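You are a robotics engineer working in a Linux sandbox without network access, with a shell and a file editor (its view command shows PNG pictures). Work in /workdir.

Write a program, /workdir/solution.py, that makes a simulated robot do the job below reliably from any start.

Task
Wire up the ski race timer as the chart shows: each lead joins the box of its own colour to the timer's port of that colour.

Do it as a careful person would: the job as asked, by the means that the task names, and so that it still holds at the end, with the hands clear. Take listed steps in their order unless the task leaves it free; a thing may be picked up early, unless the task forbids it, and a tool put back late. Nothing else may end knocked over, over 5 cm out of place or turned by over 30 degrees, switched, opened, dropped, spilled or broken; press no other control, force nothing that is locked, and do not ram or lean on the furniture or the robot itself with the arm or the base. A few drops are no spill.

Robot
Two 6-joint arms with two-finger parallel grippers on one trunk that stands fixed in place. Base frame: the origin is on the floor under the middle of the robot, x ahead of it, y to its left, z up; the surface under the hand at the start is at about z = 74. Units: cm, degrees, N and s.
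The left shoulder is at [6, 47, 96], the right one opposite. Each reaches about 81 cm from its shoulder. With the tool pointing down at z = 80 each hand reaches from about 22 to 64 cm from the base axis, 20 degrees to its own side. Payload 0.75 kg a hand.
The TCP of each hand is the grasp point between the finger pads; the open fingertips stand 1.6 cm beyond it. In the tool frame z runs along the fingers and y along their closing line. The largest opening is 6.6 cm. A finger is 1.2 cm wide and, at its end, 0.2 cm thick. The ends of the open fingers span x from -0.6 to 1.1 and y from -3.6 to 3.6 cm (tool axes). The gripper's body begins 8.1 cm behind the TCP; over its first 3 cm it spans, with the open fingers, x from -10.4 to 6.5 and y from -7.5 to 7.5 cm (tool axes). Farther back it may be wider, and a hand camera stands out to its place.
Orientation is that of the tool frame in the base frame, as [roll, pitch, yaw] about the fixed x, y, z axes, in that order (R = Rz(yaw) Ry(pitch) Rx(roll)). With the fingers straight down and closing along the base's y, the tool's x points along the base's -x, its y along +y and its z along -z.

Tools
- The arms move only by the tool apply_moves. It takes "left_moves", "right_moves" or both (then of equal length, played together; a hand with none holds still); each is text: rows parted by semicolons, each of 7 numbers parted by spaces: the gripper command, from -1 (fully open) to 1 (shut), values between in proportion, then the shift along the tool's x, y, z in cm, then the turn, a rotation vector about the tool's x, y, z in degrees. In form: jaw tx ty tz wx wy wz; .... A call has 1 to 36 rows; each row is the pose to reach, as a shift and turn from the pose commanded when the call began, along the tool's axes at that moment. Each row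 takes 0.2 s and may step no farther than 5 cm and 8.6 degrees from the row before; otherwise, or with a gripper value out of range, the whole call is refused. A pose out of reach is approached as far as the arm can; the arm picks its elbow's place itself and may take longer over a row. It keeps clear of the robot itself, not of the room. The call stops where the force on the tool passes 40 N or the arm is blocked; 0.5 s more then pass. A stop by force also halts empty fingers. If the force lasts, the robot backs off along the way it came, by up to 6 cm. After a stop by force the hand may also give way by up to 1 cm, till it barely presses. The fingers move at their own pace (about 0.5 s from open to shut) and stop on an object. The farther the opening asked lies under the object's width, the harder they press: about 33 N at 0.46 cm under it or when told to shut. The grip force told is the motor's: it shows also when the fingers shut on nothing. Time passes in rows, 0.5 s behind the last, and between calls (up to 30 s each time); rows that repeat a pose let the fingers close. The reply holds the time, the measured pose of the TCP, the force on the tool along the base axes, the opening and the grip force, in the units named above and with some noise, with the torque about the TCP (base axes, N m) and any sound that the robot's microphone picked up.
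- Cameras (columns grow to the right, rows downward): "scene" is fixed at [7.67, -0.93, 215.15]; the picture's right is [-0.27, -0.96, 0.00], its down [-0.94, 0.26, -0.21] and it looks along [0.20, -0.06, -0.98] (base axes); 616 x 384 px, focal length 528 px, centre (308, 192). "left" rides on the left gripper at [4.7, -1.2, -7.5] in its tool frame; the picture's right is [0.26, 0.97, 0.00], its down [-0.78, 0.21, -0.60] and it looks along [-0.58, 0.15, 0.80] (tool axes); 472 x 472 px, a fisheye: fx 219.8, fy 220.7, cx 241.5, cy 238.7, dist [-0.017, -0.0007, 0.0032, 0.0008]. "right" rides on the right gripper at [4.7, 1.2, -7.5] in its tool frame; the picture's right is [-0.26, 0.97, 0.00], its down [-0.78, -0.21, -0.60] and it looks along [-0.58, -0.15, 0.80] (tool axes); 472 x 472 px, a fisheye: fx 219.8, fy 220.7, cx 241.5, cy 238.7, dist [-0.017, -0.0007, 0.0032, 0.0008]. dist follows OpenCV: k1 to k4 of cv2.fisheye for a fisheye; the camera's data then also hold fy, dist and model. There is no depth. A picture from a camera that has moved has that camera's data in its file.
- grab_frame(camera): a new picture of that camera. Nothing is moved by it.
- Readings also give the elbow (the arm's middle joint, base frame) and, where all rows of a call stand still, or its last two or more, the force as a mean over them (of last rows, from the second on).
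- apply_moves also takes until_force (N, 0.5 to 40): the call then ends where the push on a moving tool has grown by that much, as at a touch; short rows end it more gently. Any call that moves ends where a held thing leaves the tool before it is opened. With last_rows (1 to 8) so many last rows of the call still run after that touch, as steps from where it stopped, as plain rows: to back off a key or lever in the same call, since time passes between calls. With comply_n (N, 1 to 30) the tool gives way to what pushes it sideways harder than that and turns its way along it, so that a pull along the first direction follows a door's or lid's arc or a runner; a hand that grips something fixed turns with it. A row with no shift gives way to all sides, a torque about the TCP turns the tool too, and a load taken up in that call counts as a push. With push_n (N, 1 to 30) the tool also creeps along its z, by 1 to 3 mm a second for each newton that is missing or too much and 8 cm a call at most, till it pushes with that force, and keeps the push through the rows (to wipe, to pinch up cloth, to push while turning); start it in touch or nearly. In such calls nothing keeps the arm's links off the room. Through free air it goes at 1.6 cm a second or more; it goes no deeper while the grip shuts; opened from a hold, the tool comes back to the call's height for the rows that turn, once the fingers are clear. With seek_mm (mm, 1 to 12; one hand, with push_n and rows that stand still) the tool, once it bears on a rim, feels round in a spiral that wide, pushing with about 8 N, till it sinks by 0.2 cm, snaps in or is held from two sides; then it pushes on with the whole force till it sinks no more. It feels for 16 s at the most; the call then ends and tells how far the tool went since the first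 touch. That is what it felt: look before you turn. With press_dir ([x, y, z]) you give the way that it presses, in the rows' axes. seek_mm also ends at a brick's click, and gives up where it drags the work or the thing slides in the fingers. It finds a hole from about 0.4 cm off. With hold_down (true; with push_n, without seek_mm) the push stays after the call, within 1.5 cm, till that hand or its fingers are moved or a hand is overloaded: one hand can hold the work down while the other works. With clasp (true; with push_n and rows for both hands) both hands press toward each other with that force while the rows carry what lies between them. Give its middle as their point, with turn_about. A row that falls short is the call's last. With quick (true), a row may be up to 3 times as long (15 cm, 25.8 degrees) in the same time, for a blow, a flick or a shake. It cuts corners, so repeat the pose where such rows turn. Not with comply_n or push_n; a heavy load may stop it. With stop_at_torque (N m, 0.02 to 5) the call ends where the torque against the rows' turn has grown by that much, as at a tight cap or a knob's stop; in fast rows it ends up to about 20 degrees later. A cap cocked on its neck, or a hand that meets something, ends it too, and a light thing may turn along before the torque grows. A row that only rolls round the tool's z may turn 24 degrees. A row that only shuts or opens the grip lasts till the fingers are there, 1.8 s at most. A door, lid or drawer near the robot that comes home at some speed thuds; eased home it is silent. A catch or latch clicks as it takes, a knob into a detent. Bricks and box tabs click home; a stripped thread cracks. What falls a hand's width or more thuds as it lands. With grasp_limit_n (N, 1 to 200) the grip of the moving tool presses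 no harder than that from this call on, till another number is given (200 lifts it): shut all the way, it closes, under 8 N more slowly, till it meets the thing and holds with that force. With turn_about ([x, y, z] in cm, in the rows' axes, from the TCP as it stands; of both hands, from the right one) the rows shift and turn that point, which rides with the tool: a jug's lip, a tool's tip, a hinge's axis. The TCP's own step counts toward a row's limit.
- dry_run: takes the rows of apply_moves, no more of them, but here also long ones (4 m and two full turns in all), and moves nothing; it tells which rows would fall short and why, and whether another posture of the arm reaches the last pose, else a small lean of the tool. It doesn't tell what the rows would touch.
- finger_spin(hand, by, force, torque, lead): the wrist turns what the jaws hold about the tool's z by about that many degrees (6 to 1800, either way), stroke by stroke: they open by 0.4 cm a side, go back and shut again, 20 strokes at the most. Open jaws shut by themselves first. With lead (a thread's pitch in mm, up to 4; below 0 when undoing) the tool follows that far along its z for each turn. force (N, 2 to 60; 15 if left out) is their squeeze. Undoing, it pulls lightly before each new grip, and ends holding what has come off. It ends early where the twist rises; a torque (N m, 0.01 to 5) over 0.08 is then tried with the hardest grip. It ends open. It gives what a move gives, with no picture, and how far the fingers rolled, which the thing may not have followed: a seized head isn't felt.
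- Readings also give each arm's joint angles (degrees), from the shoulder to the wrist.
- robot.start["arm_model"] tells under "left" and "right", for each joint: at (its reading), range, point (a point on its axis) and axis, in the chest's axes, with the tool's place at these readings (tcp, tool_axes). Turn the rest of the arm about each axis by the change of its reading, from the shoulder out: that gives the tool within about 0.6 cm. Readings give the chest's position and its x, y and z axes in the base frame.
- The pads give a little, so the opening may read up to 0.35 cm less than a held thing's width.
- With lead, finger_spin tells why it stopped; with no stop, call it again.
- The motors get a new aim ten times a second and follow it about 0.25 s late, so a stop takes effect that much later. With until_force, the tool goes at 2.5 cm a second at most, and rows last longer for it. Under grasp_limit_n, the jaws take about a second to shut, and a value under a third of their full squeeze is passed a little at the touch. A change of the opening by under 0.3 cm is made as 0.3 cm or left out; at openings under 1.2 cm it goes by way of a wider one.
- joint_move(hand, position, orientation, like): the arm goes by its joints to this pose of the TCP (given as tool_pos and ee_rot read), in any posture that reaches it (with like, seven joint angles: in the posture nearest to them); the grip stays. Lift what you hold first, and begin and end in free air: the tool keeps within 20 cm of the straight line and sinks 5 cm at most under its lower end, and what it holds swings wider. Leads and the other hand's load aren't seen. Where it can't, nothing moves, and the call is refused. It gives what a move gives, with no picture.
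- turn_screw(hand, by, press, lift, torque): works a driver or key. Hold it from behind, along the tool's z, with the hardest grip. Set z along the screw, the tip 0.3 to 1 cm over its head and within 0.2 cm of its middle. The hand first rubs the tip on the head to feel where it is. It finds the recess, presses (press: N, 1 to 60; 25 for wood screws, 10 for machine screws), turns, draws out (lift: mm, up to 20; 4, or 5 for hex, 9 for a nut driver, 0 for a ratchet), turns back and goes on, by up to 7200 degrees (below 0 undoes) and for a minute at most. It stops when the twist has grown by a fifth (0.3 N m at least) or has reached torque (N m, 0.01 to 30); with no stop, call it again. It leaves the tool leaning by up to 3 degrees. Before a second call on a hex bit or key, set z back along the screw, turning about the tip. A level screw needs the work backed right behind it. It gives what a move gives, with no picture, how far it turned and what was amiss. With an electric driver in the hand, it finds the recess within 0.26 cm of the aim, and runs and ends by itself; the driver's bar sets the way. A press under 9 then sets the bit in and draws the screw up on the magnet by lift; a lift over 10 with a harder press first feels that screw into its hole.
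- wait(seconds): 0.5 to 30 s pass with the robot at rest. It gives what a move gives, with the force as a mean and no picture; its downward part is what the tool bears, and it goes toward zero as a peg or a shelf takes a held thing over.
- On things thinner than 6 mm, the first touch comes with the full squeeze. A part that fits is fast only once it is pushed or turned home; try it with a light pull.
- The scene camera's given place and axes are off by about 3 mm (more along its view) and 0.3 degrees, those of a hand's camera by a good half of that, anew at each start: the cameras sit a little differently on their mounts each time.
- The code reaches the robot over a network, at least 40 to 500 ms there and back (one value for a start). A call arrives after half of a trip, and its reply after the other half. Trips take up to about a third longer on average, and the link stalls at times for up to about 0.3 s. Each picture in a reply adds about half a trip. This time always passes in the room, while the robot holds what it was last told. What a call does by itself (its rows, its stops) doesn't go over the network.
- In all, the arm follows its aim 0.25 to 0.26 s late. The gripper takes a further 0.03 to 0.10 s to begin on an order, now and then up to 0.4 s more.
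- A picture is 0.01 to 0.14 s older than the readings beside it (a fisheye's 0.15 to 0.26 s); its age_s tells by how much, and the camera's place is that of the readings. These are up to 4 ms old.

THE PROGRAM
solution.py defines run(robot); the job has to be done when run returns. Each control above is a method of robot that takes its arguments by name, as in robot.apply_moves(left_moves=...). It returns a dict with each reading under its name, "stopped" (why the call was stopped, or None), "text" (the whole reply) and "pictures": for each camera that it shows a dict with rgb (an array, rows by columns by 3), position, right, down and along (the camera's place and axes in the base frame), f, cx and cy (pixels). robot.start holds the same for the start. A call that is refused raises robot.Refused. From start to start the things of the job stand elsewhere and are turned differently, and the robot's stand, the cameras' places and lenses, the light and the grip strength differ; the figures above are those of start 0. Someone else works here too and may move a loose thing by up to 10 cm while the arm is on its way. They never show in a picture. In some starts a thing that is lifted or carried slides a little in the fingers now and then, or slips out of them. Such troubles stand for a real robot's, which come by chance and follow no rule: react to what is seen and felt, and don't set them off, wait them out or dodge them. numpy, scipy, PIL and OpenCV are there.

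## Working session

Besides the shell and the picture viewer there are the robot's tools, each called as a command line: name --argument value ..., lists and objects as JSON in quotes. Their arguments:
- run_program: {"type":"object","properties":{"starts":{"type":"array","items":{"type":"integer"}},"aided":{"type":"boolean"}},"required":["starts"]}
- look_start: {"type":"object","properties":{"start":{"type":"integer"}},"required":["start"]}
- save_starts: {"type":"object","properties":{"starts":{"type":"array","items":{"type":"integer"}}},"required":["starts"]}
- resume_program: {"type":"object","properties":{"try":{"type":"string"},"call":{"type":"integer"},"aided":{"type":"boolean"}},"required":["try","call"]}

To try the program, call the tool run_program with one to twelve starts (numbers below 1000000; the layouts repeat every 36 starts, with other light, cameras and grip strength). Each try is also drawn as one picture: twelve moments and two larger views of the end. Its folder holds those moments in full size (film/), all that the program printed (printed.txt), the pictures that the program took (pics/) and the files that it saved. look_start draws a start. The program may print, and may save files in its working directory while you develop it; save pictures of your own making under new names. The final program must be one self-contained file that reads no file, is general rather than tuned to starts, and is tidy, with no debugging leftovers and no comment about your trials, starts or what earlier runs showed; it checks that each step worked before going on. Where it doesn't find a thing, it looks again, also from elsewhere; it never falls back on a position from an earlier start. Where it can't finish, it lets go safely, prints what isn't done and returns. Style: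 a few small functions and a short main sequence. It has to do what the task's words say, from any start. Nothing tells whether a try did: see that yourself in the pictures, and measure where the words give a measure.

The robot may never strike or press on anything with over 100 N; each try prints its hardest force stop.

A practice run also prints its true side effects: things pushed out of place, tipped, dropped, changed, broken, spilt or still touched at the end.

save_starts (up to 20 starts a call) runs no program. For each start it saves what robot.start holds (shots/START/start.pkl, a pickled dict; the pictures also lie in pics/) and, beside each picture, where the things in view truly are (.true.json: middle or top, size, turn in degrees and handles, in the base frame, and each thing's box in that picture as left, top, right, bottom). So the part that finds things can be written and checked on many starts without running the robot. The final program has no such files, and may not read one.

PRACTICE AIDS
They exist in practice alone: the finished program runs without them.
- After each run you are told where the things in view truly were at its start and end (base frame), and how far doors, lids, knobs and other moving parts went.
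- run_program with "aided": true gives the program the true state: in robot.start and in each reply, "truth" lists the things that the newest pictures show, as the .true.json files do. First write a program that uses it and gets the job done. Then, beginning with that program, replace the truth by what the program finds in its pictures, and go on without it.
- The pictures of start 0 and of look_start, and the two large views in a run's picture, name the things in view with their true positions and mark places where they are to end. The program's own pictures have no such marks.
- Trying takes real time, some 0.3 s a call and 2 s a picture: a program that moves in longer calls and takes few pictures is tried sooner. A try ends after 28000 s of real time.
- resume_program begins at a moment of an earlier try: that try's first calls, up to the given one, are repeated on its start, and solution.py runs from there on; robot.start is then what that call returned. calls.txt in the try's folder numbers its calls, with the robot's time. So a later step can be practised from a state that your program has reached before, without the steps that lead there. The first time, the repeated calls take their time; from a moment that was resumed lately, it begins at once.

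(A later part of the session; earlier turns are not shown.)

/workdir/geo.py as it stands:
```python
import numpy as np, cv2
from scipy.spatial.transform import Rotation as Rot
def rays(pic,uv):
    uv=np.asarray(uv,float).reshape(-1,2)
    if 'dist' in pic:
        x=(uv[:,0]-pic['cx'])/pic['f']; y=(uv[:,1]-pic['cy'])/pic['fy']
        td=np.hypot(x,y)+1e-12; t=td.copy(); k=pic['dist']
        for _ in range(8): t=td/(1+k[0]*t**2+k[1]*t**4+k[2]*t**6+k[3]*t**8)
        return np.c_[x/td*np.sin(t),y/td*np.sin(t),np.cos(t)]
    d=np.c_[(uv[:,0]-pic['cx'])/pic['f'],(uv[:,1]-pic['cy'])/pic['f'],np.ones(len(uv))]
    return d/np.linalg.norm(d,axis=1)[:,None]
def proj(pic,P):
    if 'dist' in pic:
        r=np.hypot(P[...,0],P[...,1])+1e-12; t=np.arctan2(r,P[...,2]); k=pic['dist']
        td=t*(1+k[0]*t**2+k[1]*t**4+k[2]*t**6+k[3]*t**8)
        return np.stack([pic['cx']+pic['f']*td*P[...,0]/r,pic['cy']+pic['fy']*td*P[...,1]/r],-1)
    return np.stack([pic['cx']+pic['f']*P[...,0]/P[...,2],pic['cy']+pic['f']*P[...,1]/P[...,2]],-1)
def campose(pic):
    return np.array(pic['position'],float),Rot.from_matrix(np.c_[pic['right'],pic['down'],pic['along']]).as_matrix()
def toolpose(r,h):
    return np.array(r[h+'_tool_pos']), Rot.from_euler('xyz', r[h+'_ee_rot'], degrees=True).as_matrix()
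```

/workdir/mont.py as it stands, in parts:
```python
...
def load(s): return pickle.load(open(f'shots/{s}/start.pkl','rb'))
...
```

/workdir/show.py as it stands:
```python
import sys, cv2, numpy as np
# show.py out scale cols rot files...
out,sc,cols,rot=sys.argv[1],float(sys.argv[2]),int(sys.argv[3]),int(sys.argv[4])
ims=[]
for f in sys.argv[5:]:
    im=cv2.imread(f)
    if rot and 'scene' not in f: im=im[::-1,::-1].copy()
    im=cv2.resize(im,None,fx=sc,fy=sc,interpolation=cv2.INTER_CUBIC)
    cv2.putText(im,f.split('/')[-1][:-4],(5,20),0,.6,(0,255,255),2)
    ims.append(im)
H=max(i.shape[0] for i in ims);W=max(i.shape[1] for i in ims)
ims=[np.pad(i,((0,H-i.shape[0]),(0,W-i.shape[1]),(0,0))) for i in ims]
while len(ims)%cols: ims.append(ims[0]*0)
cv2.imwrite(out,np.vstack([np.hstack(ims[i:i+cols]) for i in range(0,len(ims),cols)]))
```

```bash
cd /workdir; (python3 sfm.py runs/005_start5 | head -4) ; cat > fitkin.py <<'E'
import sys,pickle,numpy as np
from geo import *
from scipy.optimize import least_squares
np.set_printoptions(precision=2,suppress=True,linewidth=160)
run=sys.argv[1]
start,LOG=pickle.load(open(run+'/log.pkl','rb'))
LOG=[l for l in LOG if l[0]!='scene']
P,R,X,cnt,_,_=pickle.load(open(run+'/sfm.pkl','rb'))
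J=[0,1,3,4,5,6]
def fk(h,q):
    m=start['arm_model'][h];Rr=np.eye(3);t=np.zeros(3);ax=[];pt=[]
    for j in J:
        a=np.array(m['axis'][j]);a/=np.linalg.norm(a);p=np.array(m['point'][j])
        ax.append(Rr@a);pt.append(Rr@p+t+[0,0,96])
        Q=Rot.from_rotvec(a*np.radians(q[j]-m['at'][j])).as_matrix()
        t=t+Rr@(p-Q@p);Rr=Rr@Q
    return Rr@m['tcp']+t+[0,0,96],Rr@np.array(m['tool_axes']).T,np.array(ax),np.array(pt)
D=[]
for i,l in enumerate(LOG):
    h=l[0];p,Rt=toolpose(l[1],h);pf,Rf,ax,pt=fk(h,l[1][h+'_joint angles']);c,Rc=campose(l[2]['pictures'][h])
    if i%10==0: print('fk err',pf-p,Rot.from_matrix(Rf@Rt.T).as_rotvec(degrees=True),'cam in tool',Rt.T@(c-p),Rot.from_matrix(Rt.T@Rc).as_rotvec(degrees=True))
    ms=[(0.5,(pt[1]+pt[2])/2,1),(0.5,(pt[2]+pt[4])/2,3),(0.3,pt[4],3),(0.6,pt[4]+0.5*(p-pt[4]),5)]
    tau=np.array([sum(m*ax[j]@np.cross(x-pt[j],[0,0,-1]) for m,x,k in ms if k>=j) for j in range(6)])
    D.append((h,p,Rt,ax,pt,c,Rc,tau))
def res(x,mode):
    out=[]
    G=Rot.from_rotvec(x[:3]).as_matrix();o=np.array([40,0,85.])
    for i,(h,p,Rt,ax,pt,c,Rc,tau) in enumerate(D):
        y=x[7:31] if h=='left' else x[31:]
        dq=y[:6]+y[6:12]*tau*0.01
        w=dq@ax+Rt@y[12:15]; v=(dq[:,None]*np.cross(ax,c-pt)).sum(0)+Rt@y[15:18]+y[18:21]+np.cross(y[21:24],c-pt[1]);w=w+y[21:24]
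        Pt=o+(1+x[6])*G@(P[i]-o)+x[3:6]
        k=min(1,cnt[i]/200)
        out.append(k*np.r_[(c+v-Pt)/0.05,Rot.from_matrix(Rot.from_rotvec(w).as_matrix()@Rc@(G@R[i]).T).as_rotvec(degrees=True)/0.15])
    s=np.r_[[.05]*6,[.05 if 'g' in mode else 1e-6]*6,[.005 if 'r' not in mode else .05]*3,[.2 if 'r' not in mode else 1]*3,[.3 if 'b' in mode else 1e-6]*3,[.01 if 'b' in mode else 1e-6]*3]
    return np.r_[np.ravel(out),x[7:]/np.r_[s,s]]
for mode in ('','g','gr','grb'):
    s=least_squares(res,np.zeros(55),args=(mode,),x_scale='jac',max_nfev=8)
    r=s.fun[:6*len(D)].reshape(-1,6)
    print('mode',mode,'rms pos',r[:,:3].std(0)*.05,'rot',r[:,3:].std(0)*.15,'G',np.degrees(s.x[:3]),s.x[3:7])
    for y in (s.x[7:31],s.x[31:]): print('   off',np.degrees(y[:6]),'comp',np.degrees(y[6:12]),'camrot',np.degrees(y[12:15]),'campos',y[15:18],'base',y[18:21],np.degrees(y[21:]))
E
python3 fitkin.py runs/005_start2;python3 fitkin.py runs/005_start5
```

```text
feat 707.25
pairs 1546
tracks 1444 obs 15025
med err 0.3294010395743028 0.8879866888519135
fk err [ 0.   -0.03  0.01] [-0.01  0.03 -0.  ] cam in tool [ 4.61 -1.33 -7.54] [-31.13 -23.97  72.51]
fk err [ 0.03  0.01 -0.04] [ 0.08 -0.    0.02] cam in tool [ 4.59 -1.3  -7.55] [-31.1  -23.99  72.4 ]
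fk err [ 0.02 -0.01 -0.03] [-0.02 -0.05 -0.03] cam in tool [ 4.65 -1.43 -7.52] [-31.02 -24.29  72.36]
fk err [-0.03  0.03 -0.03] [ 0.01  0.07 -0.02] cam in tool [ 4.6  -1.25 -7.48] [-31.09 -24.06  72.47]
fk err [0.   0.07 0.03] [ 0.11 -0.04  0.09] cam in tool [ 4.61  1.24 -7.51] [-25.72 -33.39 100.83]
fk err [-0.01  0.01 -0.02] [0.02 0.05 0.03] cam in tool [ 4.64  1.23 -7.53] [-25.71 -33.35 100.84]
fk err [-0.    0.01  0.04] [-0.    0.05 -0.02] cam in tool [ 4.64  1.27 -7.58] [-25.65 -33.44 100.82]
fk err [ 0.02  0.02 -0.01] [ 0.02 -0.05 -0.04] cam in tool [ 4.69  1.18 -7.55] [-25.61 -33.45 100.78]
mode  rms pos [0.15 0.13 0.09] rot [0.44 0.47 0.26] G [-0.03 -0.12  0.17] [-0.    0.04  0.    0.  ]
   off [-0.28  0.06 -0.13  0.5   0.39  0.29] comp [-0.  0. -0.  0.  0. -0.] camrot [ 0.08  0.79 -0.28] campos [-0.24  0.03  0.05] base [ 0. -0.  0.] [-0.  0.  0.]
   off [ 0.53 -0.03  0.13 -1.16 -0.54 -1.17] comp [-0. -0.  0. -0. -0. -0.] camrot [-0.11 -0.5  -1.24] campos [ 0.25  0.1  -0.07] base [-0.  0. -0.] [-0. -0.  0.]
mode g rms pos [0.14 0.12 0.09] rot [0.47 0.46 0.23] G [-0.02 -0.12  0.17] [-0.    0.03  0.    0.  ]
   off [-0.28  0.06 -0.11  0.49  0.41  0.27] comp [-0.    0.06 -0.34  4.23  6.1  -0.02] camrot [ 0.08  0.74 -0.26] campos [-0.23  0.04  0.05] base [ 0. -0.  0.] [-0.  0.  0.]
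   off [ 0.54 -0.04  0.1  -1.14 -0.57 -1.15] comp [ 0.   -0.07  0.31 -6.13 -3.28 -0.06] camrot [-0.11 -0.45 -1.22] campos [ 0.26  0.11 -0.07] base [-0.  0. -0.] [-0. -0.  0.]
mode gr rms pos [0.14 0.12 0.09] rot [0.47 0.46 0.23] G [-0.02 -0.12  0.17] [-0.    0.03  0.    0.  ]
   off [-0.28  0.06 -0.11  0.49  0.41  0.27] comp [-0.    0.06 -0.34  4.12  6.01 -0.01] camrot [ 0.08  0.75 -0.27] campos [-0.23  0.04  0.05] base [ 0. -0.  0.] [-0.  0.  0.]
   off [ 0.53 -0.04  0.1  -1.14 -0.57 -1.14] comp [ 0.   -0.07  0.31 -6.02 -3.23 -0.06] camrot [-0.11 -0.46 -1.24] campos [ 0.26  0.11 -0.07] base [-0.  0. -0.] [-0. -0.  0.]
mode grb rms pos [0.1  0.1  0.08] rot [0.37 0.3  0.19] G [-0.06 -0.13  0.1 ] [-0.01  0.04  0.   -0.  ]
   off [-0.13  0.04 -0.06  0.52  0.49  0.22] comp [-0.    0.02 -0.17  3.71  5.5  -0.01] camrot [ 0.06  0.52 -0.23] campos [-0.13  0.04 -0.  ] base [ 0.24 -0.07  0.07] [-0.12  0.34  0.13]
   off [ 0.31 -0.03  0.06 -1.29 -0.63 -1.07] comp [ 0.   -0.07  0.18 -6.09 -2.68 -0.04] camrot [-0.11 -0.28 -1.15] campos [ 0.15  0.06 -0.03] base [-0.22 -0.   -0.07] [-0.1  -0.19  0.31]
fk err [-0.01 -0.01 -0.01] [ 0.02 -0.   -0.03] cam in tool [ 4.61 -1.38 -7.54] [-31.16 -23.98  72.46]
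fk err [0.01 0.02 0.01] [ 0.   -0.04  0.08] cam in tool [ 4.62 -1.34 -7.58] [-31.21 -23.91  72.43]
fk err [-0.02  0.04 -0.01] [-0.02  0.05  0.08] cam in tool [ 4.67 -1.39 -7.56] [-31.16 -23.97  72.38]
fk err [0.02 0.02 0.01] [ 0.01 -0.02  0.06] cam in tool [ 4.56 -1.28 -7.47] [-31.14 -23.99  72.45]
fk err [ 0.03 -0.02  0.01] [ 0.   -0.03  0.02] cam in tool [ 4.65  1.25 -7.54] [-25.77 -33.32 100.79]
fk err [-0.01  0.02  0.06] [ 0.05 -0.06  0.02] cam in tool [ 4.62  1.22 -7.52] [-25.69 -33.42 100.79]
fk err [ 0.   -0.02  0.03] [ 0.01  0.03 -0.06] cam in tool [ 4.62  1.21 -7.56] [-25.68 -33.39 100.84]
fk err [-0.05  0.03  0.02] [ 0.02 -0.01  0.02] cam in tool [ 4.73  1.19 -7.57] [-25.68 -33.43 100.78]
mode  rms pos [0.1  0.07 0.08] rot [0.31 0.22 0.19] G [ 0.05 -0.23  0.03] [ 0.04  0.13 -0.02  0.  ]
   off [-0.11  0.1   0.06  0.02  0.44 -1.17] comp [ 0.  0.  0. -0. -0.  0.] camrot [0.05 0.61 1.14] campos [-0.22  0.12  0.1 ] base [ 0. -0.  0.] [-0.  0.  0.]
   off [ 0.56 -0.04  0.1  -0.9  -0.95 -1.12] comp [ 0.  0.  0. -0. -0.  0.] camrot [-0.49 -0.36 -1.04] campos [ 0.13 -0.1  -0.1 ] base [-0. -0.  0.] [-0. -0.  0.]
mode g rms pos [0.1  0.07 0.08] rot [0.32 0.22 0.18] G [ 0.06 -0.23  0.03] [ 0.04  0.12 -0.03  0.  ]
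   off [-0.1   0.08  0.04  0.04  0.43 -1.16] comp [-0.    0.04  0.11 -4.1  -2.12  0.01] camrot [0.05 0.65 1.13] campos [-0.22  0.12  0.1 ] base [ 0. -0.  0.] [-0.  0.  0.]
   off [ 0.57 -0.06  0.08 -0.91 -0.92 -1.09] comp [ -0.     0.01   0.23  -3.75 -10.06   0.02] camrot [-0.51 -0.29 -1.01] campos [ 0.14 -0.09 -0.11] base [-0. -0.  0.] [-0. -0.  0.]
mode gr rms pos [0.1  0.07 0.08] rot [0.32 0.22 0.17] G [ 0.06 -0.23  0.03] [ 0.04  0.12 -0.03  0.  ]
   off [-0.1   0.08  0.04  0.05  0.43 -1.13] comp [-0.    0.04  0.1  -4.19 -2.18  0.01] camrot [0.05 0.66 1.17] campos [-0.22  0.12  0.1 ] base [ 0. -0.  0.] [-0.  0.  0.]
   off [ 0.56 -0.06  0.08 -0.91 -0.92 -1.07] comp [  0.     0.01   0.23  -3.58 -10.01   0.02] camrot [-0.52 -0.3  -1.05] campos [ 0.14 -0.09 -0.11] base [-0. -0.  0.] [-0. -0.  0.]
mode grb rms pos [0.07 0.05 0.06] rot [0.25 0.16 0.15] G [ 0.04 -0.23 -0.07] [ 0.01  0.1  -0.03  0.  ]
   off [-0.01  0.04  0.08  0.02  0.48 -1.18] comp [ 0.   -0.03  0.26 -4.18 -2.3   0.01] camrot [-0.    0.43  1.19] campos [-0.15  0.13  0.05] base [ 0.18 -0.06  0.05] [-0.09  0.31  0.01]
   off [ 0.33 -0.03  0.02 -0.98 -0.99 -0.95] comp [-0.    0.05  0.05 -4.21 -9.07  0.01] camrot [-0.48 -0.14 -0.94] campos [ 0.03 -0.09 -0.05] base [-0.19 -0.13  0.  ] [-0.1  -0.12  0.33]
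```

```bash
cd /workdir; python3 - <<'E'
s=open('fitkin.py').read()
s=s.replace("""    s=least_squares(res,np.zeros(55),args=(mode,),x_scale='jac',max_nfev=8)
""","""    class s: x=np.zeros(55)
    for it in range(2):
        r0=res(s.x,mode);Jm=np.array([(res(s.x+1e-6*e,mode)-r0)/1e-6 for e in np.eye(55)]).T
        s.x=s.x-np.linalg.lstsq(Jm,r0,rcond=None)[0]
    s.fun=res(s.x,mode)
""")
open('fitkin.py','w').write(s)
E
python3 fitkin.py runs/005_start2 | grep -v 'fk err';python3 fitkin.py runs/005_start5| grep -v 'fk err'
```

```text
mode  rms pos [0.03 0.03 0.03] rot [0.05 0.06 0.05] G [ 0.03 -0.86  1.33] [0.22 0.76 0.44 0.  ]
   off [-0.97 -0.36 -0.04  0.96  1.32  0.57] comp [ 0. -0. -0. -0.  0. -0.] camrot [ 0.03 -0.03 -0.01] campos [-0.01  0.02 -0.19] base [-0. -0.  0.] [-0. -0.  0.]
   off [ 1.3  -0.03 -0.45 -2.66 -1.   -2.17] comp [-0.  0. -0.  0. -0. -0.] camrot [-0.06 -0.09 -0.04] campos [-0.03  0.13  0.1 ] base [ 0.  0. -0.] [0. 0. 0.]
mode g rms pos [0.03 0.03 0.03] rot [0.05 0.06 0.05] G [ 0.01 -0.86  1.3 ] [0.21 0.73 0.47 0.  ]
   off [-0.95 -0.34 -0.    1.    1.32  0.55] comp [-0.   -0.03 -0.25 -2.37  0.41 -0.  ] camrot [ 0.02 -0.   -0.01] campos [-0.    0.01 -0.19] base [-0. -0.  0.] [-0. -0.  0.]
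   off [ 1.31 -0.21 -0.25 -2.69 -0.97 -2.13] comp [-0.    0.2  -0.51 -0.02 -0.63 -0.  ] camrot [-0.06 -0.06 -0.04] campos [-0.02  0.12  0.08] base [ 0.  0. -0.] [0. 0. 0.]
mode gr rms pos [0.03 0.03 0.03] rot [0.05 0.05 0.05] G [ 0.01 -0.86  1.3 ] [0.21 0.73 0.47 0.  ]
   off [-0.96 -0.33 -0.01  1.    1.32  0.09] comp [ 0.   -0.03 -0.24 -2.41  0.34 -0.  ] camrot [ 0.02 -0.   -0.47] campos [-0.01 -0.02 -0.2 ] base [-0. -0.  0.] [-0. -0.  0.]
   off [ 1.31 -0.21 -0.25 -2.69 -0.97 -1.28] comp [ 0.    0.19 -0.52  0.02 -0.62 -0.  ] camrot [-0.06 -0.07 -0.89] campos [-0.01  0.05  0.08] base [ 0.  0. -0.] [0. 0. 0.]
mode grb rms pos [0.03 0.03 0.03] rot [0.04 0.05 0.05] G [ 0.1  -0.69  1.29] [ 0.16  0.74  0.4  -0.  ]
   off [-0.95 -0.21  0.06  0.99  1.27  0.22] comp [-0.    0.08  0.06 -0.94  0.33 -0.  ] camrot [ 0.04  0.04 -0.32] campos [-0.03  0.04 -0.21] base [-0.   -0.13  0.06] [-0.15 -0.06  0.04]
   off [ 1.21 -0.55 -0.22 -2.72 -0.96 -1.12] comp [ 0.    0.33 -0.11  0.12 -0.98 -0.  ] camrot [-0.1  -0.11 -1.06] campos [-0.   -0.    0.08] base [ 0.    0.13 -0.06] [-0.02  0.3   0.05]
mode  rms pos [0.02 0.03 0.03] rot [0.05 0.04 0.04] G [ 0.37 -0.69  0.37] [ 0.3   0.93 -0.01  0.  ]
   off [-0.81 -0.25  0.47  0.31  0.8  -3.08] comp [ 0.  0.  0. -0. -0.  0.] camrot [0.07 0.   0.01] campos [-0.08  0.17  0.05] base [0. 0. 0.] [-0. -0.  0.]
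   off [ 1.26  0.17 -0.22 -1.65 -1.66 -1.35] comp [ 0.  0. -0.  0. -0. -0.] camrot [-0.25 -0.18 -0.02] campos [-0.16  0.02  0.22] base [-0. -0. -0.] [-0.  0.  0.]
mode g rms pos [0.02 0.02 0.03] rot [0.05 0.04 0.04] G [ 0.37 -0.7   0.34] [0.29 0.91 0.   0.  ]
   off [-0.8  -0.24  0.3   0.3   0.8  -3.08] comp [-0.   -0.01  0.49 -0.73 -0.63  0.  ] camrot [0.07 0.02 0.01] campos [-0.08  0.16  0.04] base [0. 0. 0.] [-0. -0.  0.]
   off [ 1.27  0.03  0.02 -1.69 -1.64 -1.31] comp [-0.    0.15 -0.62  0.9  -0.21 -0.  ] camrot [-0.24 -0.17 -0.02] campos [-0.15  0.02  0.22] base [-0. -0. -0.] [-0.  0.  0.]
mode gr rms pos [0.02 0.02 0.03] rot [0.05 0.04 0.04] G [ 0.37 -0.7   0.34] [ 0.3   0.91 -0.01  0.  ]
   off [-0.8  -0.23  0.28  0.3   0.8  -1.33] comp [-0.   -0.01  0.54 -0.65 -0.56  0.  ] camrot [0.07 0.01 1.76] campos [-0.04  0.31  0.05] base [0. 0. 0.] [-0. -0.  0.]
   off [ 1.27  0.05  0.01 -1.68 -1.64 -0.69] comp [ 0.    0.13 -0.58  1.23 -0.11 -0.  ] camrot [-0.25 -0.19 -0.64] campos [-0.14 -0.03  0.23] base [-0. -0. -0.] [-0.  0.  0.]
mode grb rms pos [0.02 0.02 0.03] rot [0.05 0.04 0.04] G [ 0.42 -0.76  0.31] [0.31 0.9  0.02 0.  ]
   off [-0.73 -0.03  0.32  0.31  0.77 -1.32] comp [ 0.   -0.    0.44  0.05 -0.43  0.  ] camrot [0.06 0.04 1.77] campos [-0.04  0.31  0.06] base [0.03 0.   0.04] [-0.12 -0.21  0.03]
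   off [ 1.19 -0.08 -0.04 -1.69 -1.62 -0.69] comp [ 0.    0.11 -0.5   0.68 -0.23 -0.  ] camrot [-0.25 -0.22 -0.64] campos [-0.14 -0.03  0.23] base [-0.03 -0.   -0.04] [-0.06  0.06  0.05]
```

```bash
cd /workdir; cat > solution.py <<'E'
import numpy as np, pickle, time
from scipy.spatial.transform import Rotation as Rot
np.set_printoptions(precision=2,suppress=True,linewidth=160)
J=[0,1,3,4,5,6]
def pose(r,h):
    return np.array(r[h+'_tool_pos']), Rot.from_euler('xyz', r[h+'_ee_rot'], degrees=True).as_matrix()
def ori(yaw,pitch,roll=0):
    return Rot.from_euler('ZXY',[yaw,roll,-pitch],degrees=True).as_matrix()@np.diag([-1.,1,-1])
LOG=[]
def run(robot):
    start=robot.start
    def fk(h,q):
        m=start['arm_model'][h];Rr=np.eye(3);t=np.zeros(3);ax=[];pt=[]
        for k,j in enumerate(J):
            a=np.array(m['axis'][j]);a/=np.linalg.norm(a);p=np.array(m['point'][j])
            ax.append(Rr@a);pt.append(Rr@p+t+[0,0,96])
            Q=Rot.from_rotvec(a*np.radians(q[k]-m['at'][j])).as_matrix()
            t=t+Rr@(p-Q@p);Rr=Rr@Q
        p=Rr@m['tcp']+t+[0,0,96]
        return p,Rr@Rot.from_matrix(np.array(m['tool_axes']).T).as_matrix(),np.r_[np.cross(ax,p-np.array(pt)).T,np.array(ax).T]
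    def ik(h,p,R,q):
        q=np.array(q,float)
        for _ in range(30):
            p1,R1,Jm=fk(h,q)
            d=np.degrees(np.linalg.solve(Jm,np.r_[p-p1,Rot.from_matrix(R@R1.T).as_rotvec()]))
            q+=d/max(1,abs(d).max()/15)
        return q
    cmd={}
    def q_of(r,h): return ik(h,*pose(r,h),np.array(r[h+'_joint angles'])[J])
    def go(h,p,R,jaw=-1,hold=1,n=1,**kw):
        p0,R0=cmd[h]
        d=R0.T@(np.array(p)-p0); w=Rot.from_matrix(R0.T@R).as_rotvec(degrees=True)
        n=max(n,int(max(np.linalg.norm(d)/4,np.linalg.norm(w)/8))+1)
        rows=[np.r_[jaw,d*k/n,w*k/n] for k in list(range(1,n+1))+[n]*hold]
        r=robot.apply_moves(**{h+'_moves':';'.join(' '.join(f'{v:.4f}' for v in row) for row in rows)},**kw)
        cmd[h]=(np.array(p,float),R)
        return r
    h='left'
    r=robot.joint_move(hand='right',position=[30,-35,105],orientation=[180,0,180])
    print(r['text'])
    print(robot.dry_run(left_moves='-1 0 0 0 0 0 0;-1 -60 0 0 0 0 0')['text'])
    for P in ([42,5,80],[42,32,80]):
        p=np.array(P,float);R=ori(0,35)
        r=robot.joint_move(hand=h,position=list(p+[0,0,6]),orientation=list(Rot.from_matrix(R).as_euler('xyz',degrees=True)))
        cmd[h]=(p+[0,0,6],R)
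        print('joint_move err',q_of(r,h)-ik(h,*cmd[h],q_of(r,h)),r['time_s'])
        r=go(h,p,R)
        qc=ik(h,p,R,q_of(r,h)); print('q',qc)
        print('err',q_of(r,h)-qc)
        for s in (0.5,1,3,10):
            r=robot.wait(seconds=s); print('wait',s,q_of(r,h)-qc,r[h+'_contact_force'])
        off=0
        for d in [1,1,1,.1,.1,.1,.3,.3,-.3,-.3,-.3,-.3,-.3,-.3,-.3,-.3,-.3,-.3,-.3,-.1,-.1,-.1,-1,2,2,-3,3,-3]:
            off+=d
            pp,RR,_=fk(h,qc+off*np.array([1,-1,1,1,1,1]))
            r=go(h,pp,RR)
            print(f'{off:5.1f}',(q_of(r,h)-qc)*[1,-1,1,1,1,1],(q_of(r,h)-qc)*[1,-1,1,1,1,1]-off,r[h+'_contact_force'],r['time_s'])
        go(h,p+[-4,0,8],R)
E
```

```text
(no output)
```

run_program --starts '[2]'

```text
start 2: the program ran to its end; ended at 117 s after 72 calls; force stops 0; side effects: none; picture: runs/006_start2/film.png
truly, at the start (base frame, cm): green lead middle [42.6, -25.6, 74.4]; green jack plug middle [37.0, -10.2, 74.7], turned 16.0 degrees; green jack plug middle [41.6, -8.8, 74.7], turned 17.0 degrees; red lead middle [38.2, 18.3, 74.3]; red jack plug middle [36.2, 1.4, 74.7], turned -178.0 degrees; red jack plug middle [41.0, 1.6, 74.7], turned 2.0 degrees; yellow lead middle [40.9, -36.5, 74.3]; yellow jack plug middle [38.2, -19.7, 74.7], turned -179.0 degrees; yellow jack plug middle [43.0, -19.6, 74.7], turned -179.0 degrees; blue lead middle [31.2, 24.3, 74.3]; blue jack plug middle [25.9, 8.2, 74.7], turned -11.0 degrees; blue jack plug middle [30.6, 7.3, 74.7], turned -11.0 degrees
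truly, at the end (base frame, cm): green lead middle [42.6, -25.6, 74.4]; green jack plug middle [37.0, -10.2, 74.7], turned 16.0 degrees; green jack plug middle [41.6, -8.8, 74.7], turned 17.0 degrees; red lead middle [38.2, 18.3, 74.3]; red jack plug middle [36.2, 1.4, 74.7], turned -178.0 degrees; red jack plug middle [41.0, 1.6, 74.7], turned 2.0 degrees; yellow lead middle [40.9, -36.5, 74.3]; yellow jack plug middle [38.2, -19.7, 74.7], turned -179.0 degrees; yellow jack plug middle [43.0, -19.6, 74.7], turned -179.0 degrees; blue lead middle [31.2, 24.3, 74.3]; blue jack plug middle [25.9, 8.2, 74.7], turned -11.0 degrees; blue jack plug middle [30.6, 7.3, 74.7], turned -11.0 degrees; wiring chart middle [73.1, 6.7, 87.3], turned -92.0 degrees
] 84.3
  3.1 [2.9  0.97 2.78 2.98 2.91 3.2 ] [-0.2  -2.13 -0.32 -0.12 -0.19  0.1 ] [5.6, -3.4, -5.6] 85.6
  3.2 [3.   1.03 2.87 2.93 2.92 3.41] [-0.2  -2.17 -0.33 -0.27 -0.28  0.21] [6.1, -3.0, -5.3] 86.8
  3.3 [3.   1.21 2.89 3.43 2.94 2.81] [-0.3  -2.09 -0.41  0.13 -0.36 -0.49] [6.2, -2.1, -5.2] 88.1
  3.6 [3.48 1.51 3.29 3.26 3.32 3.73] [-0.12 -2.09 -0.31 -0.34 -0.28  0.13] [5.8, -3.5, -5.4] 89.3
  3.9 [3.68 1.92 3.74 3.22 3.51 4.6 ] [-0.22 -1.98 -0.16 -0.68 -0.39  0.7 ] [6.3, -4.0, -4.0] 90.5
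  3.6 [3.63 1.95 3.82 2.93 3.58 4.6 ] [ 0.03 -1.65  0.22 -0.67 -0.02  1.  ] [2.5, -3.0, -3.7] 91.8
  3.3 [3.46 2.02 3.86 2.55 3.55 4.48] [ 0.16 -1.28  0.56 -0.75  0.25  1.18] [-0.4, -0.2, -2.1] 93.0
  3.0 [3.1  2.01 3.72 2.7  2.97 3.75] [ 0.1  -0.99  0.72 -0.3  -0.03  0.75] [-3.3, 0.2, -0.5] 94.3
  2.7 [2.73 2.   3.4  2.42 2.78 2.95] [ 0.03 -0.7   0.7  -0.28  0.08  0.25] [-4.2, 2.1, 0.0] 95.7
  2.4 [2.4  1.99 3.21 2.71 2.35 2.09] [-0.   -0.41  0.81  0.31 -0.05 -0.31] [-4.3, 1.8, 0.8] 97.0
  2.1 [2.27 2.01 2.83 1.41 2.24 2.66] [ 0.17 -0.09  0.73 -0.69  0.14  0.56] [-4.3, 2.3, 2.9] 98.2
  1.8 [1.99 1.91 2.5  2.16 2.1  1.65] [ 0.19  0.11  0.7   0.36  0.3  -0.15] [-6.3, 2.3, 2.2] 99.4
  1.5 [1.72 1.46 2.17 1.85 1.8  1.35] [ 0.22 -0.04  0.67  0.35  0.3  -0.15] [-5.2, 2.8, 3.3] 100.7
  1.2 [1.29 1.23 1.79 1.79 1.23 0.6 ] [ 0.09  0.03  0.59  0.59  0.03 -0.6 ] [-5.9, 2.2, 3.8] 101.9
  0.9 [0.98 0.92 1.54 1.3  1.1  0.83] [ 0.08  0.02  0.64  0.4   0.2  -0.07] [-5.5, 2.8, 3.5] 103.2
  0.6 [0.71 0.43 1.08 1.2  0.76 0.38] [ 0.11 -0.17  0.48  0.6   0.16 -0.22] [-5.8, 1.7, 2.1] 104.4
  0.5 [0.66 0.38 0.94 1.3  0.68 0.13] [ 0.16 -0.12  0.44  0.8   0.18 -0.37] [-6.1, 3.2, 3.0] 105.6
  0.4 [0.35 0.25 0.84 0.73 0.31 0.26] [-0.05 -0.15  0.44  0.33 -0.09 -0.14] [-5.1, 2.1, 3.2] 106.9
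  0.3 [ 0.27  0.21  0.77  0.84  0.31 -0.  ] [-0.03 -0.09  0.47  0.54  0.01 -0.3 ] [-5.8, 2.6, 1.6] 108.1
 -0.7 [-0.28 -0.82 -0.2   0.09 -0.23 -1.38] [ 0.42 -0.12  0.5   0.79  0.47 -0.68] [-5.6, 2.8, 3.9] 109.3
  1.3 [ 1.15 -0.8   0.9   0.5   0.92  2.06] [-0.15 -2.1  -0.4  -0.8  -0.38  0.76] [7.2, -2.8, -3.6] 110.6
  3.3 [2.95 1.14 2.92 2.63 2.57 3.73] [-0.35 -2.16 -0.38 -0.67 -0.73  0.43] [6.3, -3.5, -4.2] 111.8
  0.3 [ 0.31  0.09  0.89 -0.1   0.43  1.17] [ 0.01 -0.21  0.59 -0.4   0.13  0.87] [-4.9, 2.4, 3.1] 113.1
  3.3 [3.16 1.05 2.84 3.59 2.98 3.15] [-0.14 -2.25 -0.46  0.29 -0.32 -0.15] [6.1, -3.8, -5.1] 114.4
  0.3 [0.55 0.36 0.98 0.39 0.55 0.51] [0.25 0.06 0.68 0.09 0.25 0.21] [-5.7, 2.4, 3.5] 115.6
```

```bash
cd /workdir; sed -n 18,72p runs/006_start2/printed.txt | cut -c1-330
```

```text
chest position: [-0.0, 0.01, 96.01]
chest axes: [[1.0, -0.0001, 0.0], [0.0001, 1.0, 0.0], [0.0, 0.0, 1.0]]
left hand would fall short: row 2 (row 2: joint 5 at its end (1 is at the shoulder); short by 46.1 cm and 0.0 degrees; no clear posture reaches the last pose from here)
joint_move err [-0.15  0.31 -0.29  0.58  0.44 -0.08] 4.0
q [ 59.68  42.16  84.41 -45.5   43.9   90.7 ]
err [-0.03  0.33 -0.34  0.44  0.3  -0.18]
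wait 0.5 [-0.01  0.4  -0.36  0.55  0.37 -0.22] [1.0, -2.2, 2.2]
wait 1 [ 0.02  0.47 -0.3   0.46  0.34 -0.15] [0.1, -0.6, 2.6]
wait 3 [ 0.03  0.47 -0.11  0.46  0.2  -0.21] [0.5, -0.4, 1.6]
wait 10 [ 0.04  0.62  0.08  0.35  0.05 -0.13] [-1.4, 1.8, 1.8]
  1.0 [ 1.02 -0.65  0.69  1.11  1.07  0.95] [ 0.02 -1.65 -0.31  0.11  0.07 -0.05] [3.4, -5.5, -2.2] 24.5
  2.0 [ 1.89 -0.65  1.8   2.02  1.66  1.98] [-0.11 -2.65 -0.2   0.02 -0.34 -0.02] [4.0, -7.7, -4.3] 25.7
  3.0 [2.86 0.28 2.95 2.73 2.61 3.07] [-0.14 -2.72 -0.05 -0.27 -0.39  0.07] [4.9, -8.3, -5.7] 26.9
  3.1 [3.01 0.48 3.29 2.8  2.63 3.29] [-0.09 -2.62  0.19 -0.3  -0.47  0.19] [4.9, -8.7, -4.6] 28.2
  3.2 [3.08 0.54 3.52 2.7  2.55 3.51] [-0.12 -2.66  0.32 -0.5  -0.65  0.31] [4.8, -8.3, -4.1] 29.4
  3.3 [3.2  0.48 3.36 3.69 3.3  3.28] [-0.1  -2.82  0.06  0.39  0.   -0.02] [2.0, -3.8, -4.8] 30.6
  3.6 [3.42 0.77 3.42 3.69 3.34 3.28] [-0.18 -2.83 -0.18  0.09 -0.26 -0.32] [4.6, -7.4, -4.0] 31.9
  3.9 [3.64 1.15 3.81 4.   3.44 3.76] [-0.26 -2.75 -0.09  0.1  -0.46 -0.14] [4.7, -7.9, -5.9] 33.1
  3.6 [3.66 1.2  3.9  3.84 3.43 3.91] [ 0.06 -2.4   0.3   0.24 -0.17  0.31] [0.5, -2.5, -2.3] 34.4
  3.3 [3.29 1.23 3.89 3.82 3.31 3.33] [-0.01 -2.07  0.59  0.52  0.01  0.03] [0.7, -0.8, -2.3] 35.6
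  3.0 [3.02 1.24 3.58 3.69 3.27 2.79] [ 0.02 -1.76  0.58  0.69  0.27 -0.21] [-2.3, 4.3, -0.4] 36.8
  2.7 [2.76 1.27 3.51 3.29 2.83 2.63] [ 0.06 -1.43  0.81  0.59  0.13 -0.07] [-2.9, 3.3, 0.1] 38.1
  2.4 [2.45 1.3  3.35 2.79 2.38 2.54] [ 0.05 -1.1   0.95  0.39 -0.02  0.14] [-3.7, 5.2, -0.7] 39.3
  2.1 [2.29 1.24 2.5  2.58 2.54 2.1 ] [ 0.19 -0.86  0.4   0.48  0.44 -0.  ] [-4.3, 6.9, 1.8] 40.6
  1.8 [1.91 1.26 2.22 2.32 2.42 1.73] [ 0.11 -0.54  0.42  0.52  0.62 -0.07] [-5.3, 7.3, 2.2] 41.8
  1.5 [1.65 1.23 2.01 1.67 1.65 1.47] [ 0.15 -0.27  0.51  0.17  0.15 -0.03] [-2.3, 4.0, 3.3] 43.0
  1.2 [1.35 0.93 1.83 1.73 1.69 1.06] [ 0.15 -0.27  0.63  0.53  0.49 -0.14] [-4.5, 7.6, 3.5] 44.3
  0.9 [1.03 0.66 1.66 1.06 1.08 0.91] [ 0.13 -0.24  0.76  0.16  0.18  0.01] [-4.2, 6.1, 3.3] 45.5
  0.6 [0.74 0.23 1.24 1.03 1.04 0.45] [ 0.14 -0.37  0.64  0.43  0.44 -0.15] [-4.9, 7.0, 2.9] 46.7
  0.5 [0.62 0.18 1.07 0.97 0.9  0.25] [ 0.12 -0.32  0.57  0.47  0.4  -0.25] [-4.0, 7.2, 2.8] 48.0
  0.4 [0.52 0.05 0.89 0.86 0.89 0.21] [ 0.12 -0.35  0.49  0.46  0.49 -0.19] [-5.3, 7.7, 2.9] 49.2
  0.3 [0.45 0.02 0.82 0.89 0.88 0.12] [ 0.15 -0.28  0.52  0.59  0.58 -0.18] [-4.7, 6.5, 2.2] 50.5
 -0.7 [-0.57 -0.92  0.11 -0.36 -0.45 -0.85] [ 0.13 -0.22  0.81  0.34  0.25 -0.15] [-5.8, 6.8, 3.4] 51.7
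  1.3 [ 1.26 -0.97  1.29  1.21  1.06  1.26] [-0.04 -2.27 -0.01 -0.09 -0.24 -0.04] [4.3, -7.5, -3.8] 52.9
  3.3 [3.31 0.59 3.12 3.33 3.29 3.21] [ 0.01 -2.71 -0.18  0.03 -0.01 -0.09] [5.2, -8.1, -4.5] 54.2
  0.3 [0.54 0.08 0.93 0.85 0.84 0.33] [ 0.24 -0.22  0.63  0.55  0.54  0.03] [-5.6, 7.2, 2.5] 55.4
  3.3 [3.32 0.32 2.85 3.17 3.2  3.17] [ 0.02 -2.98 -0.45 -0.13 -0.1  -0.13] [4.8, -8.6, -5.2] 56.6
  0.3 [ 0.45 -0.17  0.75  0.95  0.81  0.47] [ 0.15 -0.47  0.45  0.65  0.51  0.17] [-4.8, 7.4, 2.7] 57.9
joint_move err [ 0.47  2.02 -0.24 -0.43  0.56  0.82] 61.4
q [ 31.41  17.4  134.53 -98.72  17.59 125.67]
err [ 0.06  0.22 -0.17 -0.9   0.04  1.  ]
wait 0.5 [ 0.08  0.28 -0.08 -1.25  0.11  1.31] [0.1, -1.1, 2.0]
wait 1 [ 0.09  0.29 -0.03 -1.18  0.06  1.27] [0.3, -2.0, 3.0]
wait 3 [-0.01  0.33  0.07 -1.08 -0.05  1.06] [-0.2, -0.1, 2.0]
wait 10 [ 0.02  0.49  0.15 -1.07 -0.03  1.15] [-1.0, 0.7, 1.2]
  1.0 [ 0.8  -0.47  0.74  0.87  0.56  1.35] [-0.2  -1.47 -0.26 -0.13 -0.44  0.35] [5.1, -2.0, -2.5] 81.9
  2.0 [ 1.77 -0.34  1.62  1.52  1.51  2.36] [-0.23 -2.34 -0.38 -0.48 -0.49  0.36] [6.1, -1.8, -5.9] 83.1
  3.0 [2.84 0.75 2.73 1.91 2.81 4.21] [-0.16 -2.25 -0.27 -1.09 -0.19  1.21] [5.6, -3.4, -4.3] 84.3
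  3.1 [2.9  0.97 2.78 2.98 2.91 3.2 ] [-0.2  -2.13 -0.32 -0.12 -0.19  0.1 ] [5.6, -3.4, -5.6] 85.6
  3.2 [3.   1.03 2.87 2.93 2.92 3.41] [-0.2  -2.17 -0.33 -0.27 -0.28  0.21] [6.1, -3.0, -5.3] 86.8
  3.3 [3.   1.21 2.89 3.43 2.94 2.81] [-0.3  -2.09 -0.41  0.13 -0.36 -0.49] [6.2, -2.1, -5.2] 88.1
  3.6 [3.48 1.51 3.29 3.26 3.32 3.73] [-0.12 -2.09 -0.31 -0.34 -0.28  0.13] [5.8, -3.5, -5.4] 89.3
  3.9 [3.68 1.92 3.74 3.22 3.51 4.6 ] [-0.22 -1.98 -0.16 -0.68 -0.39  0.7 ] [6.3, -4.0, -4.0] 90.5
  3.6 [3.63 1.95 3.82 2.93 3.58 4.6 ] [ 0.03 -1.65  0.22 -0.67 -0.02  1.  ] [2.5, -3.0, -3.7] 91.8
  3.3 [3.46 2.02 3.86 2.55 3.55 4.48] [ 0.16 -1.28  0.56 -0.75  0.25  1.18] [-0.4, -0.2, -2.1] 93.0
```

```bash
cd /workdir; cat > kin.py <<'E'
import numpy as np, cv2
from scipy.spatial.transform import Rotation as Rot
from scipy.optimize import least_squares
from geo import rays, proj
JOINTS=[0,1,3,4,5,6]
def frame(p,R):
    T=np.eye(4);T[:3,:3]=R;T[:3,3]=p;return T
def twist(v): return frame(v[:3],cv2.Rodrigues(np.radians(v[3:6]))[0])
def camT(pic): return frame(pic['position'],Rot.from_matrix(np.c_[pic['right'],pic['down'],pic['along']]).as_matrix())
class Kin:
    def __init__(s,start,h):
        m=start['arm_model'][h]; c=np.array([0,0,96.])
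        s.at=np.array(m['at'])[JOINTS]; s.ax=np.array(m['axis'])[JOINTS]; s.ax/=np.linalg.norm(s.ax,axis=1)[:,None]
        s.pt=np.array(m['point'])[JOINTS]+c; s.home=frame(m['tcp']+c,Rot.from_matrix(np.array(m['tool_axes']).T).as_matrix())
    def fk(s,q):
        T=np.eye(4)
        for a,p,d in zip(s.ax,s.pt,np.radians(q-s.at)):
            R=cv2.Rodrigues(a*d)[0]; T=T@frame(p-R@p,R)
        return T@s.home
    def cam(s,q,T,x):
        return s.fk(q+x[:6])@np.linalg.inv(s.fk(q))@T@twist(x[6:])
def features(pic):
    g=cv2.cvtColor(pic['rgb'],cv2.COLOR_RGB2GRAY)
    return g
E
cat > caltest.py <<'E'
import sys,pickle,time
from kin import *
np.set_printoptions(precision=2,suppress=True,linewidth=160)
run=sys.argv[1]
start,LOG=pickle.load(open(run+'/log.pkl','rb'))
LOG=[l for l in LOG if l[0]!='scene']
K={h:Kin(start,h) for h in ('left','right')}
V=[(l[0],np.array(l[1][l[0]+'_joint angles'])[JOINTS],camT(l[2]['pictures'][l[0]]),l[2]['pictures'][l[0]]) for l in LOG]
sift=cv2.SIFT_create(1200,contrastThreshold=0.015)
def calibrate(V):
    F=[]
    for h,q,T,p in V:
        st=np.array([cv2.GaussianBlur(v[3]['rgb'],(0,0),1.5).max(2) for v in V if v[0]==h])
        m=cv2.erode((np.percentile(st,80,axis=0)>95).astype(np.uint8),np.ones((9,9)))
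        k,d=sift.detectAndCompute(cv2.cvtColor(p['rgb'],cv2.COLOR_RGB2GRAY),m)
        F.append((rays(p,np.array([a.pt for a in k])-0.25),np.sqrt(d/d.sum(1,keepdims=True))))
    I,J,A,B=[],[],[],[]
    for i in range(len(V)):
        for j in range(i):
            s=F[i][1]@F[j][1].T; a=s.argmax(1); top=np.partition(s,-2,1)[:,-2:]
            ok=(s.argmax(0)[a]==np.arange(len(a)))&(1-top[:,1]<0.55*(1-top[:,0]))
            if ok.sum()<15: continue
            k=np.nonzero(ok)[0][:150]
            I+=[i]*len(k);J+=[j]*len(k);A+=list(F[i][0][k]);B+=list(F[j][0][a[k]])
    I,J,A,B=map(np.array,(I,J,A,B))
    def errs(x):
        C=np.array([K[h].cam(q,T,x[:12] if h=='left' else x[12:]) for h,q,T,p in V])
        a=np.einsum('nij,nj->ni',C[I,:3,:3],A);b=np.einsum('nij,nj->ni',C[J,:3,:3],B);t=C[I,:3,3]-C[J,:3,3]
        ta,tb=np.cross(t,a),np.cross(t,b)
        return 220*(ta*b).sum(1)/np.sqrt((ta**2+tb**2).sum(1)+1e-6)
    sig=np.tile([1.2,.6,.6,2,2,2,.2,.2,.2,.2,.2,.2],2)
    x=np.zeros(24)
    for c in (15,10,6,4,2,1,1,.6,.6,.6,.6):
        e=errs(x);w=1/np.sqrt(1+(e/c)**2)/max(c,1)
        Jm=np.array([(errs(x+1e-4*d)-e)/1e-4 for d in np.eye(24)]).T*w[:,None]
        x-=np.linalg.solve(Jm.T@Jm+np.diag(sig**-2.),Jm.T@(e*w)+x/sig**2)
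    return x,len(e),np.mean(abs(e)<1)
if __name__=='__main__':
    t=time.time();full=[v for i,v in enumerate(V) if i%40<35];x0,n,f=calibrate(full);print('full',x0,n,f,time.time()-t)
    pickle.dump(x0,open(run+'/cal.pkl','wb'))
    rng=np.random.default_rng(0)
    for N in (6,6,10,10,10,14,14):
        idx=np.r_[rng.choice(22,N*2//3,False),22+rng.choice(12,N-N*2//3,False)]
        t=time.time();x,n,f=calibrate([V[i] for i in np.r_[idx,40+idx]])
        D=np.array([K[h].cam(q,T,x[:12] if h=='left' else x[12:])@np.linalg.inv(K[h].cam(q,T,x0[:12] if h=='left' else x0[12:]))@frame(T[:3,3],np.eye(3))-frame(T[:3,3],np.eye(3)) for h,q,T,p in V])
        dp=D[:,:3,3];dr=np.degrees(D[:,[2,0,1],[1,2,0]])
        print(N,n,round(f,2),round(time.time()-t,1),'mean',dp.mean(0),dr.mean(0),'std',dp.std(0),dr.std(0))
E
python3 caltest.py runs/005_start2; python3 caltest.py runs/005_start5
python3 - <<'E'
import cv2
for s in (10,7,33,5):
    im=cv2.imread(f'/workdir/shots/{s}/pics/000_scene.png')
E
python3 show.py v/a.png 1.5 2 0 shots/0/pics/000_scene.png shots/3/pics/000_scene.png shots/28/pics/000_scene.png shots/14/pics/000_scene.png
```

```text
full [-0.97 -0.42  0.02  0.91  1.37  0.6   0.02  0.15 -0.17 -0.07  0.06  0.02  1.44 -0.21 -0.32 -2.7  -1.13 -2.06  0.12 -0.09  0.18 -0.02  0.07 -0.06] 120162 0.6672575356601921 38.67465901374817
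6 3174 0.69 2.3 mean [-0.01 -0.    0.01] [0.06 0.06 0.02] std [0.03 0.03 0.01] [0.04 0.02 0.04]
6 2608 0.59 2.2 mean [-0.14 -0.05  0.12] [-0.01 -0.07 -0.07] std [0.03 0.04 0.04] [0.02 0.04 0.07]
10 8311 0.63 4.4 mean [ 0.02 -0.02  0.01] [ 0.02 -0.06 -0.05] std [0.02 0.04 0.02] [0.06 0.04 0.03]
10 7646 0.64 4.4 mean [ 0.02 -0.03 -0.11] [-0.01 -0.   -0.04] std [0.02 0.04 0.01] [0.04 0.02 0.03]
10 8416 0.67 4.8 mean [-0.09 -0.02  0.1 ] [-0.01 -0.05  0.  ] std [0.02 0.03 0.02] [0.03 0.02 0.02]
14 24248 0.7 8.9 mean [0.   0.01 0.02] [-0.02  0.02 -0.03] std [0.01 0.01 0.01] [0.02 0.01 0.01]
14 15598 0.63 7.6 mean [ 0.   -0.02  0.02] [ 0.02 -0.04 -0.02] std [0.01 0.01 0.01] [0.03 0.02 0.02]
full [-0.83 -0.22  0.38  0.22  0.8  -2.93  0.16  0.06  0.11  0.01 -0.09 -0.01  1.3   0.12 -0.25 -1.72 -1.65 -1.34  0.04 -0.01  0.35 -0.11  0.13  0.04] 96089 0.6240048288565809 32.9529812335968
6 2812 0.65 1.6 mean [ 0.   -0.03 -0.05] [0.02 0.07 0.06] std [0.03 0.04 0.01] [0.03 0.04 0.05]
6 2070 0.58 1.5 mean [-0.02 -0.04  0.09] [ 0.04 -0.03  0.09] std [0.03 0.03 0.02] [0.03 0.03 0.01]
10 6589 0.58 3.4 mean [-0.01 -0.07  0.02] [ 0.05 -0.06 -0.08] std [0.04 0.03 0.02] [0.02 0.03 0.02]
10 6243 0.59 3.3 mean [-0.12  0.   -0.01] [-0.01  0.    0.03] std [0.02 0.02 0.02] [0.03 0.02 0.02]
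10 6683 0.63 3.4 mean [-0.05 -0.01 -0.  ] [0.   0.01 0.09] std [0.03 0.02 0.01] [0.05 0.03 0.04]
14 19886 0.66 6.3 mean [ 0.   -0.    0.03] [ 0.02  0.   -0.03] std [0.01 0.01 0.01] [0.02 0.01 0.02]
14 12385 0.61 5.7 mean [ 0.02 -0.01 -0.01] [-0.  0. -0.] std [0.01 0.02 0.01] [0.03 0.03 0.03]
```

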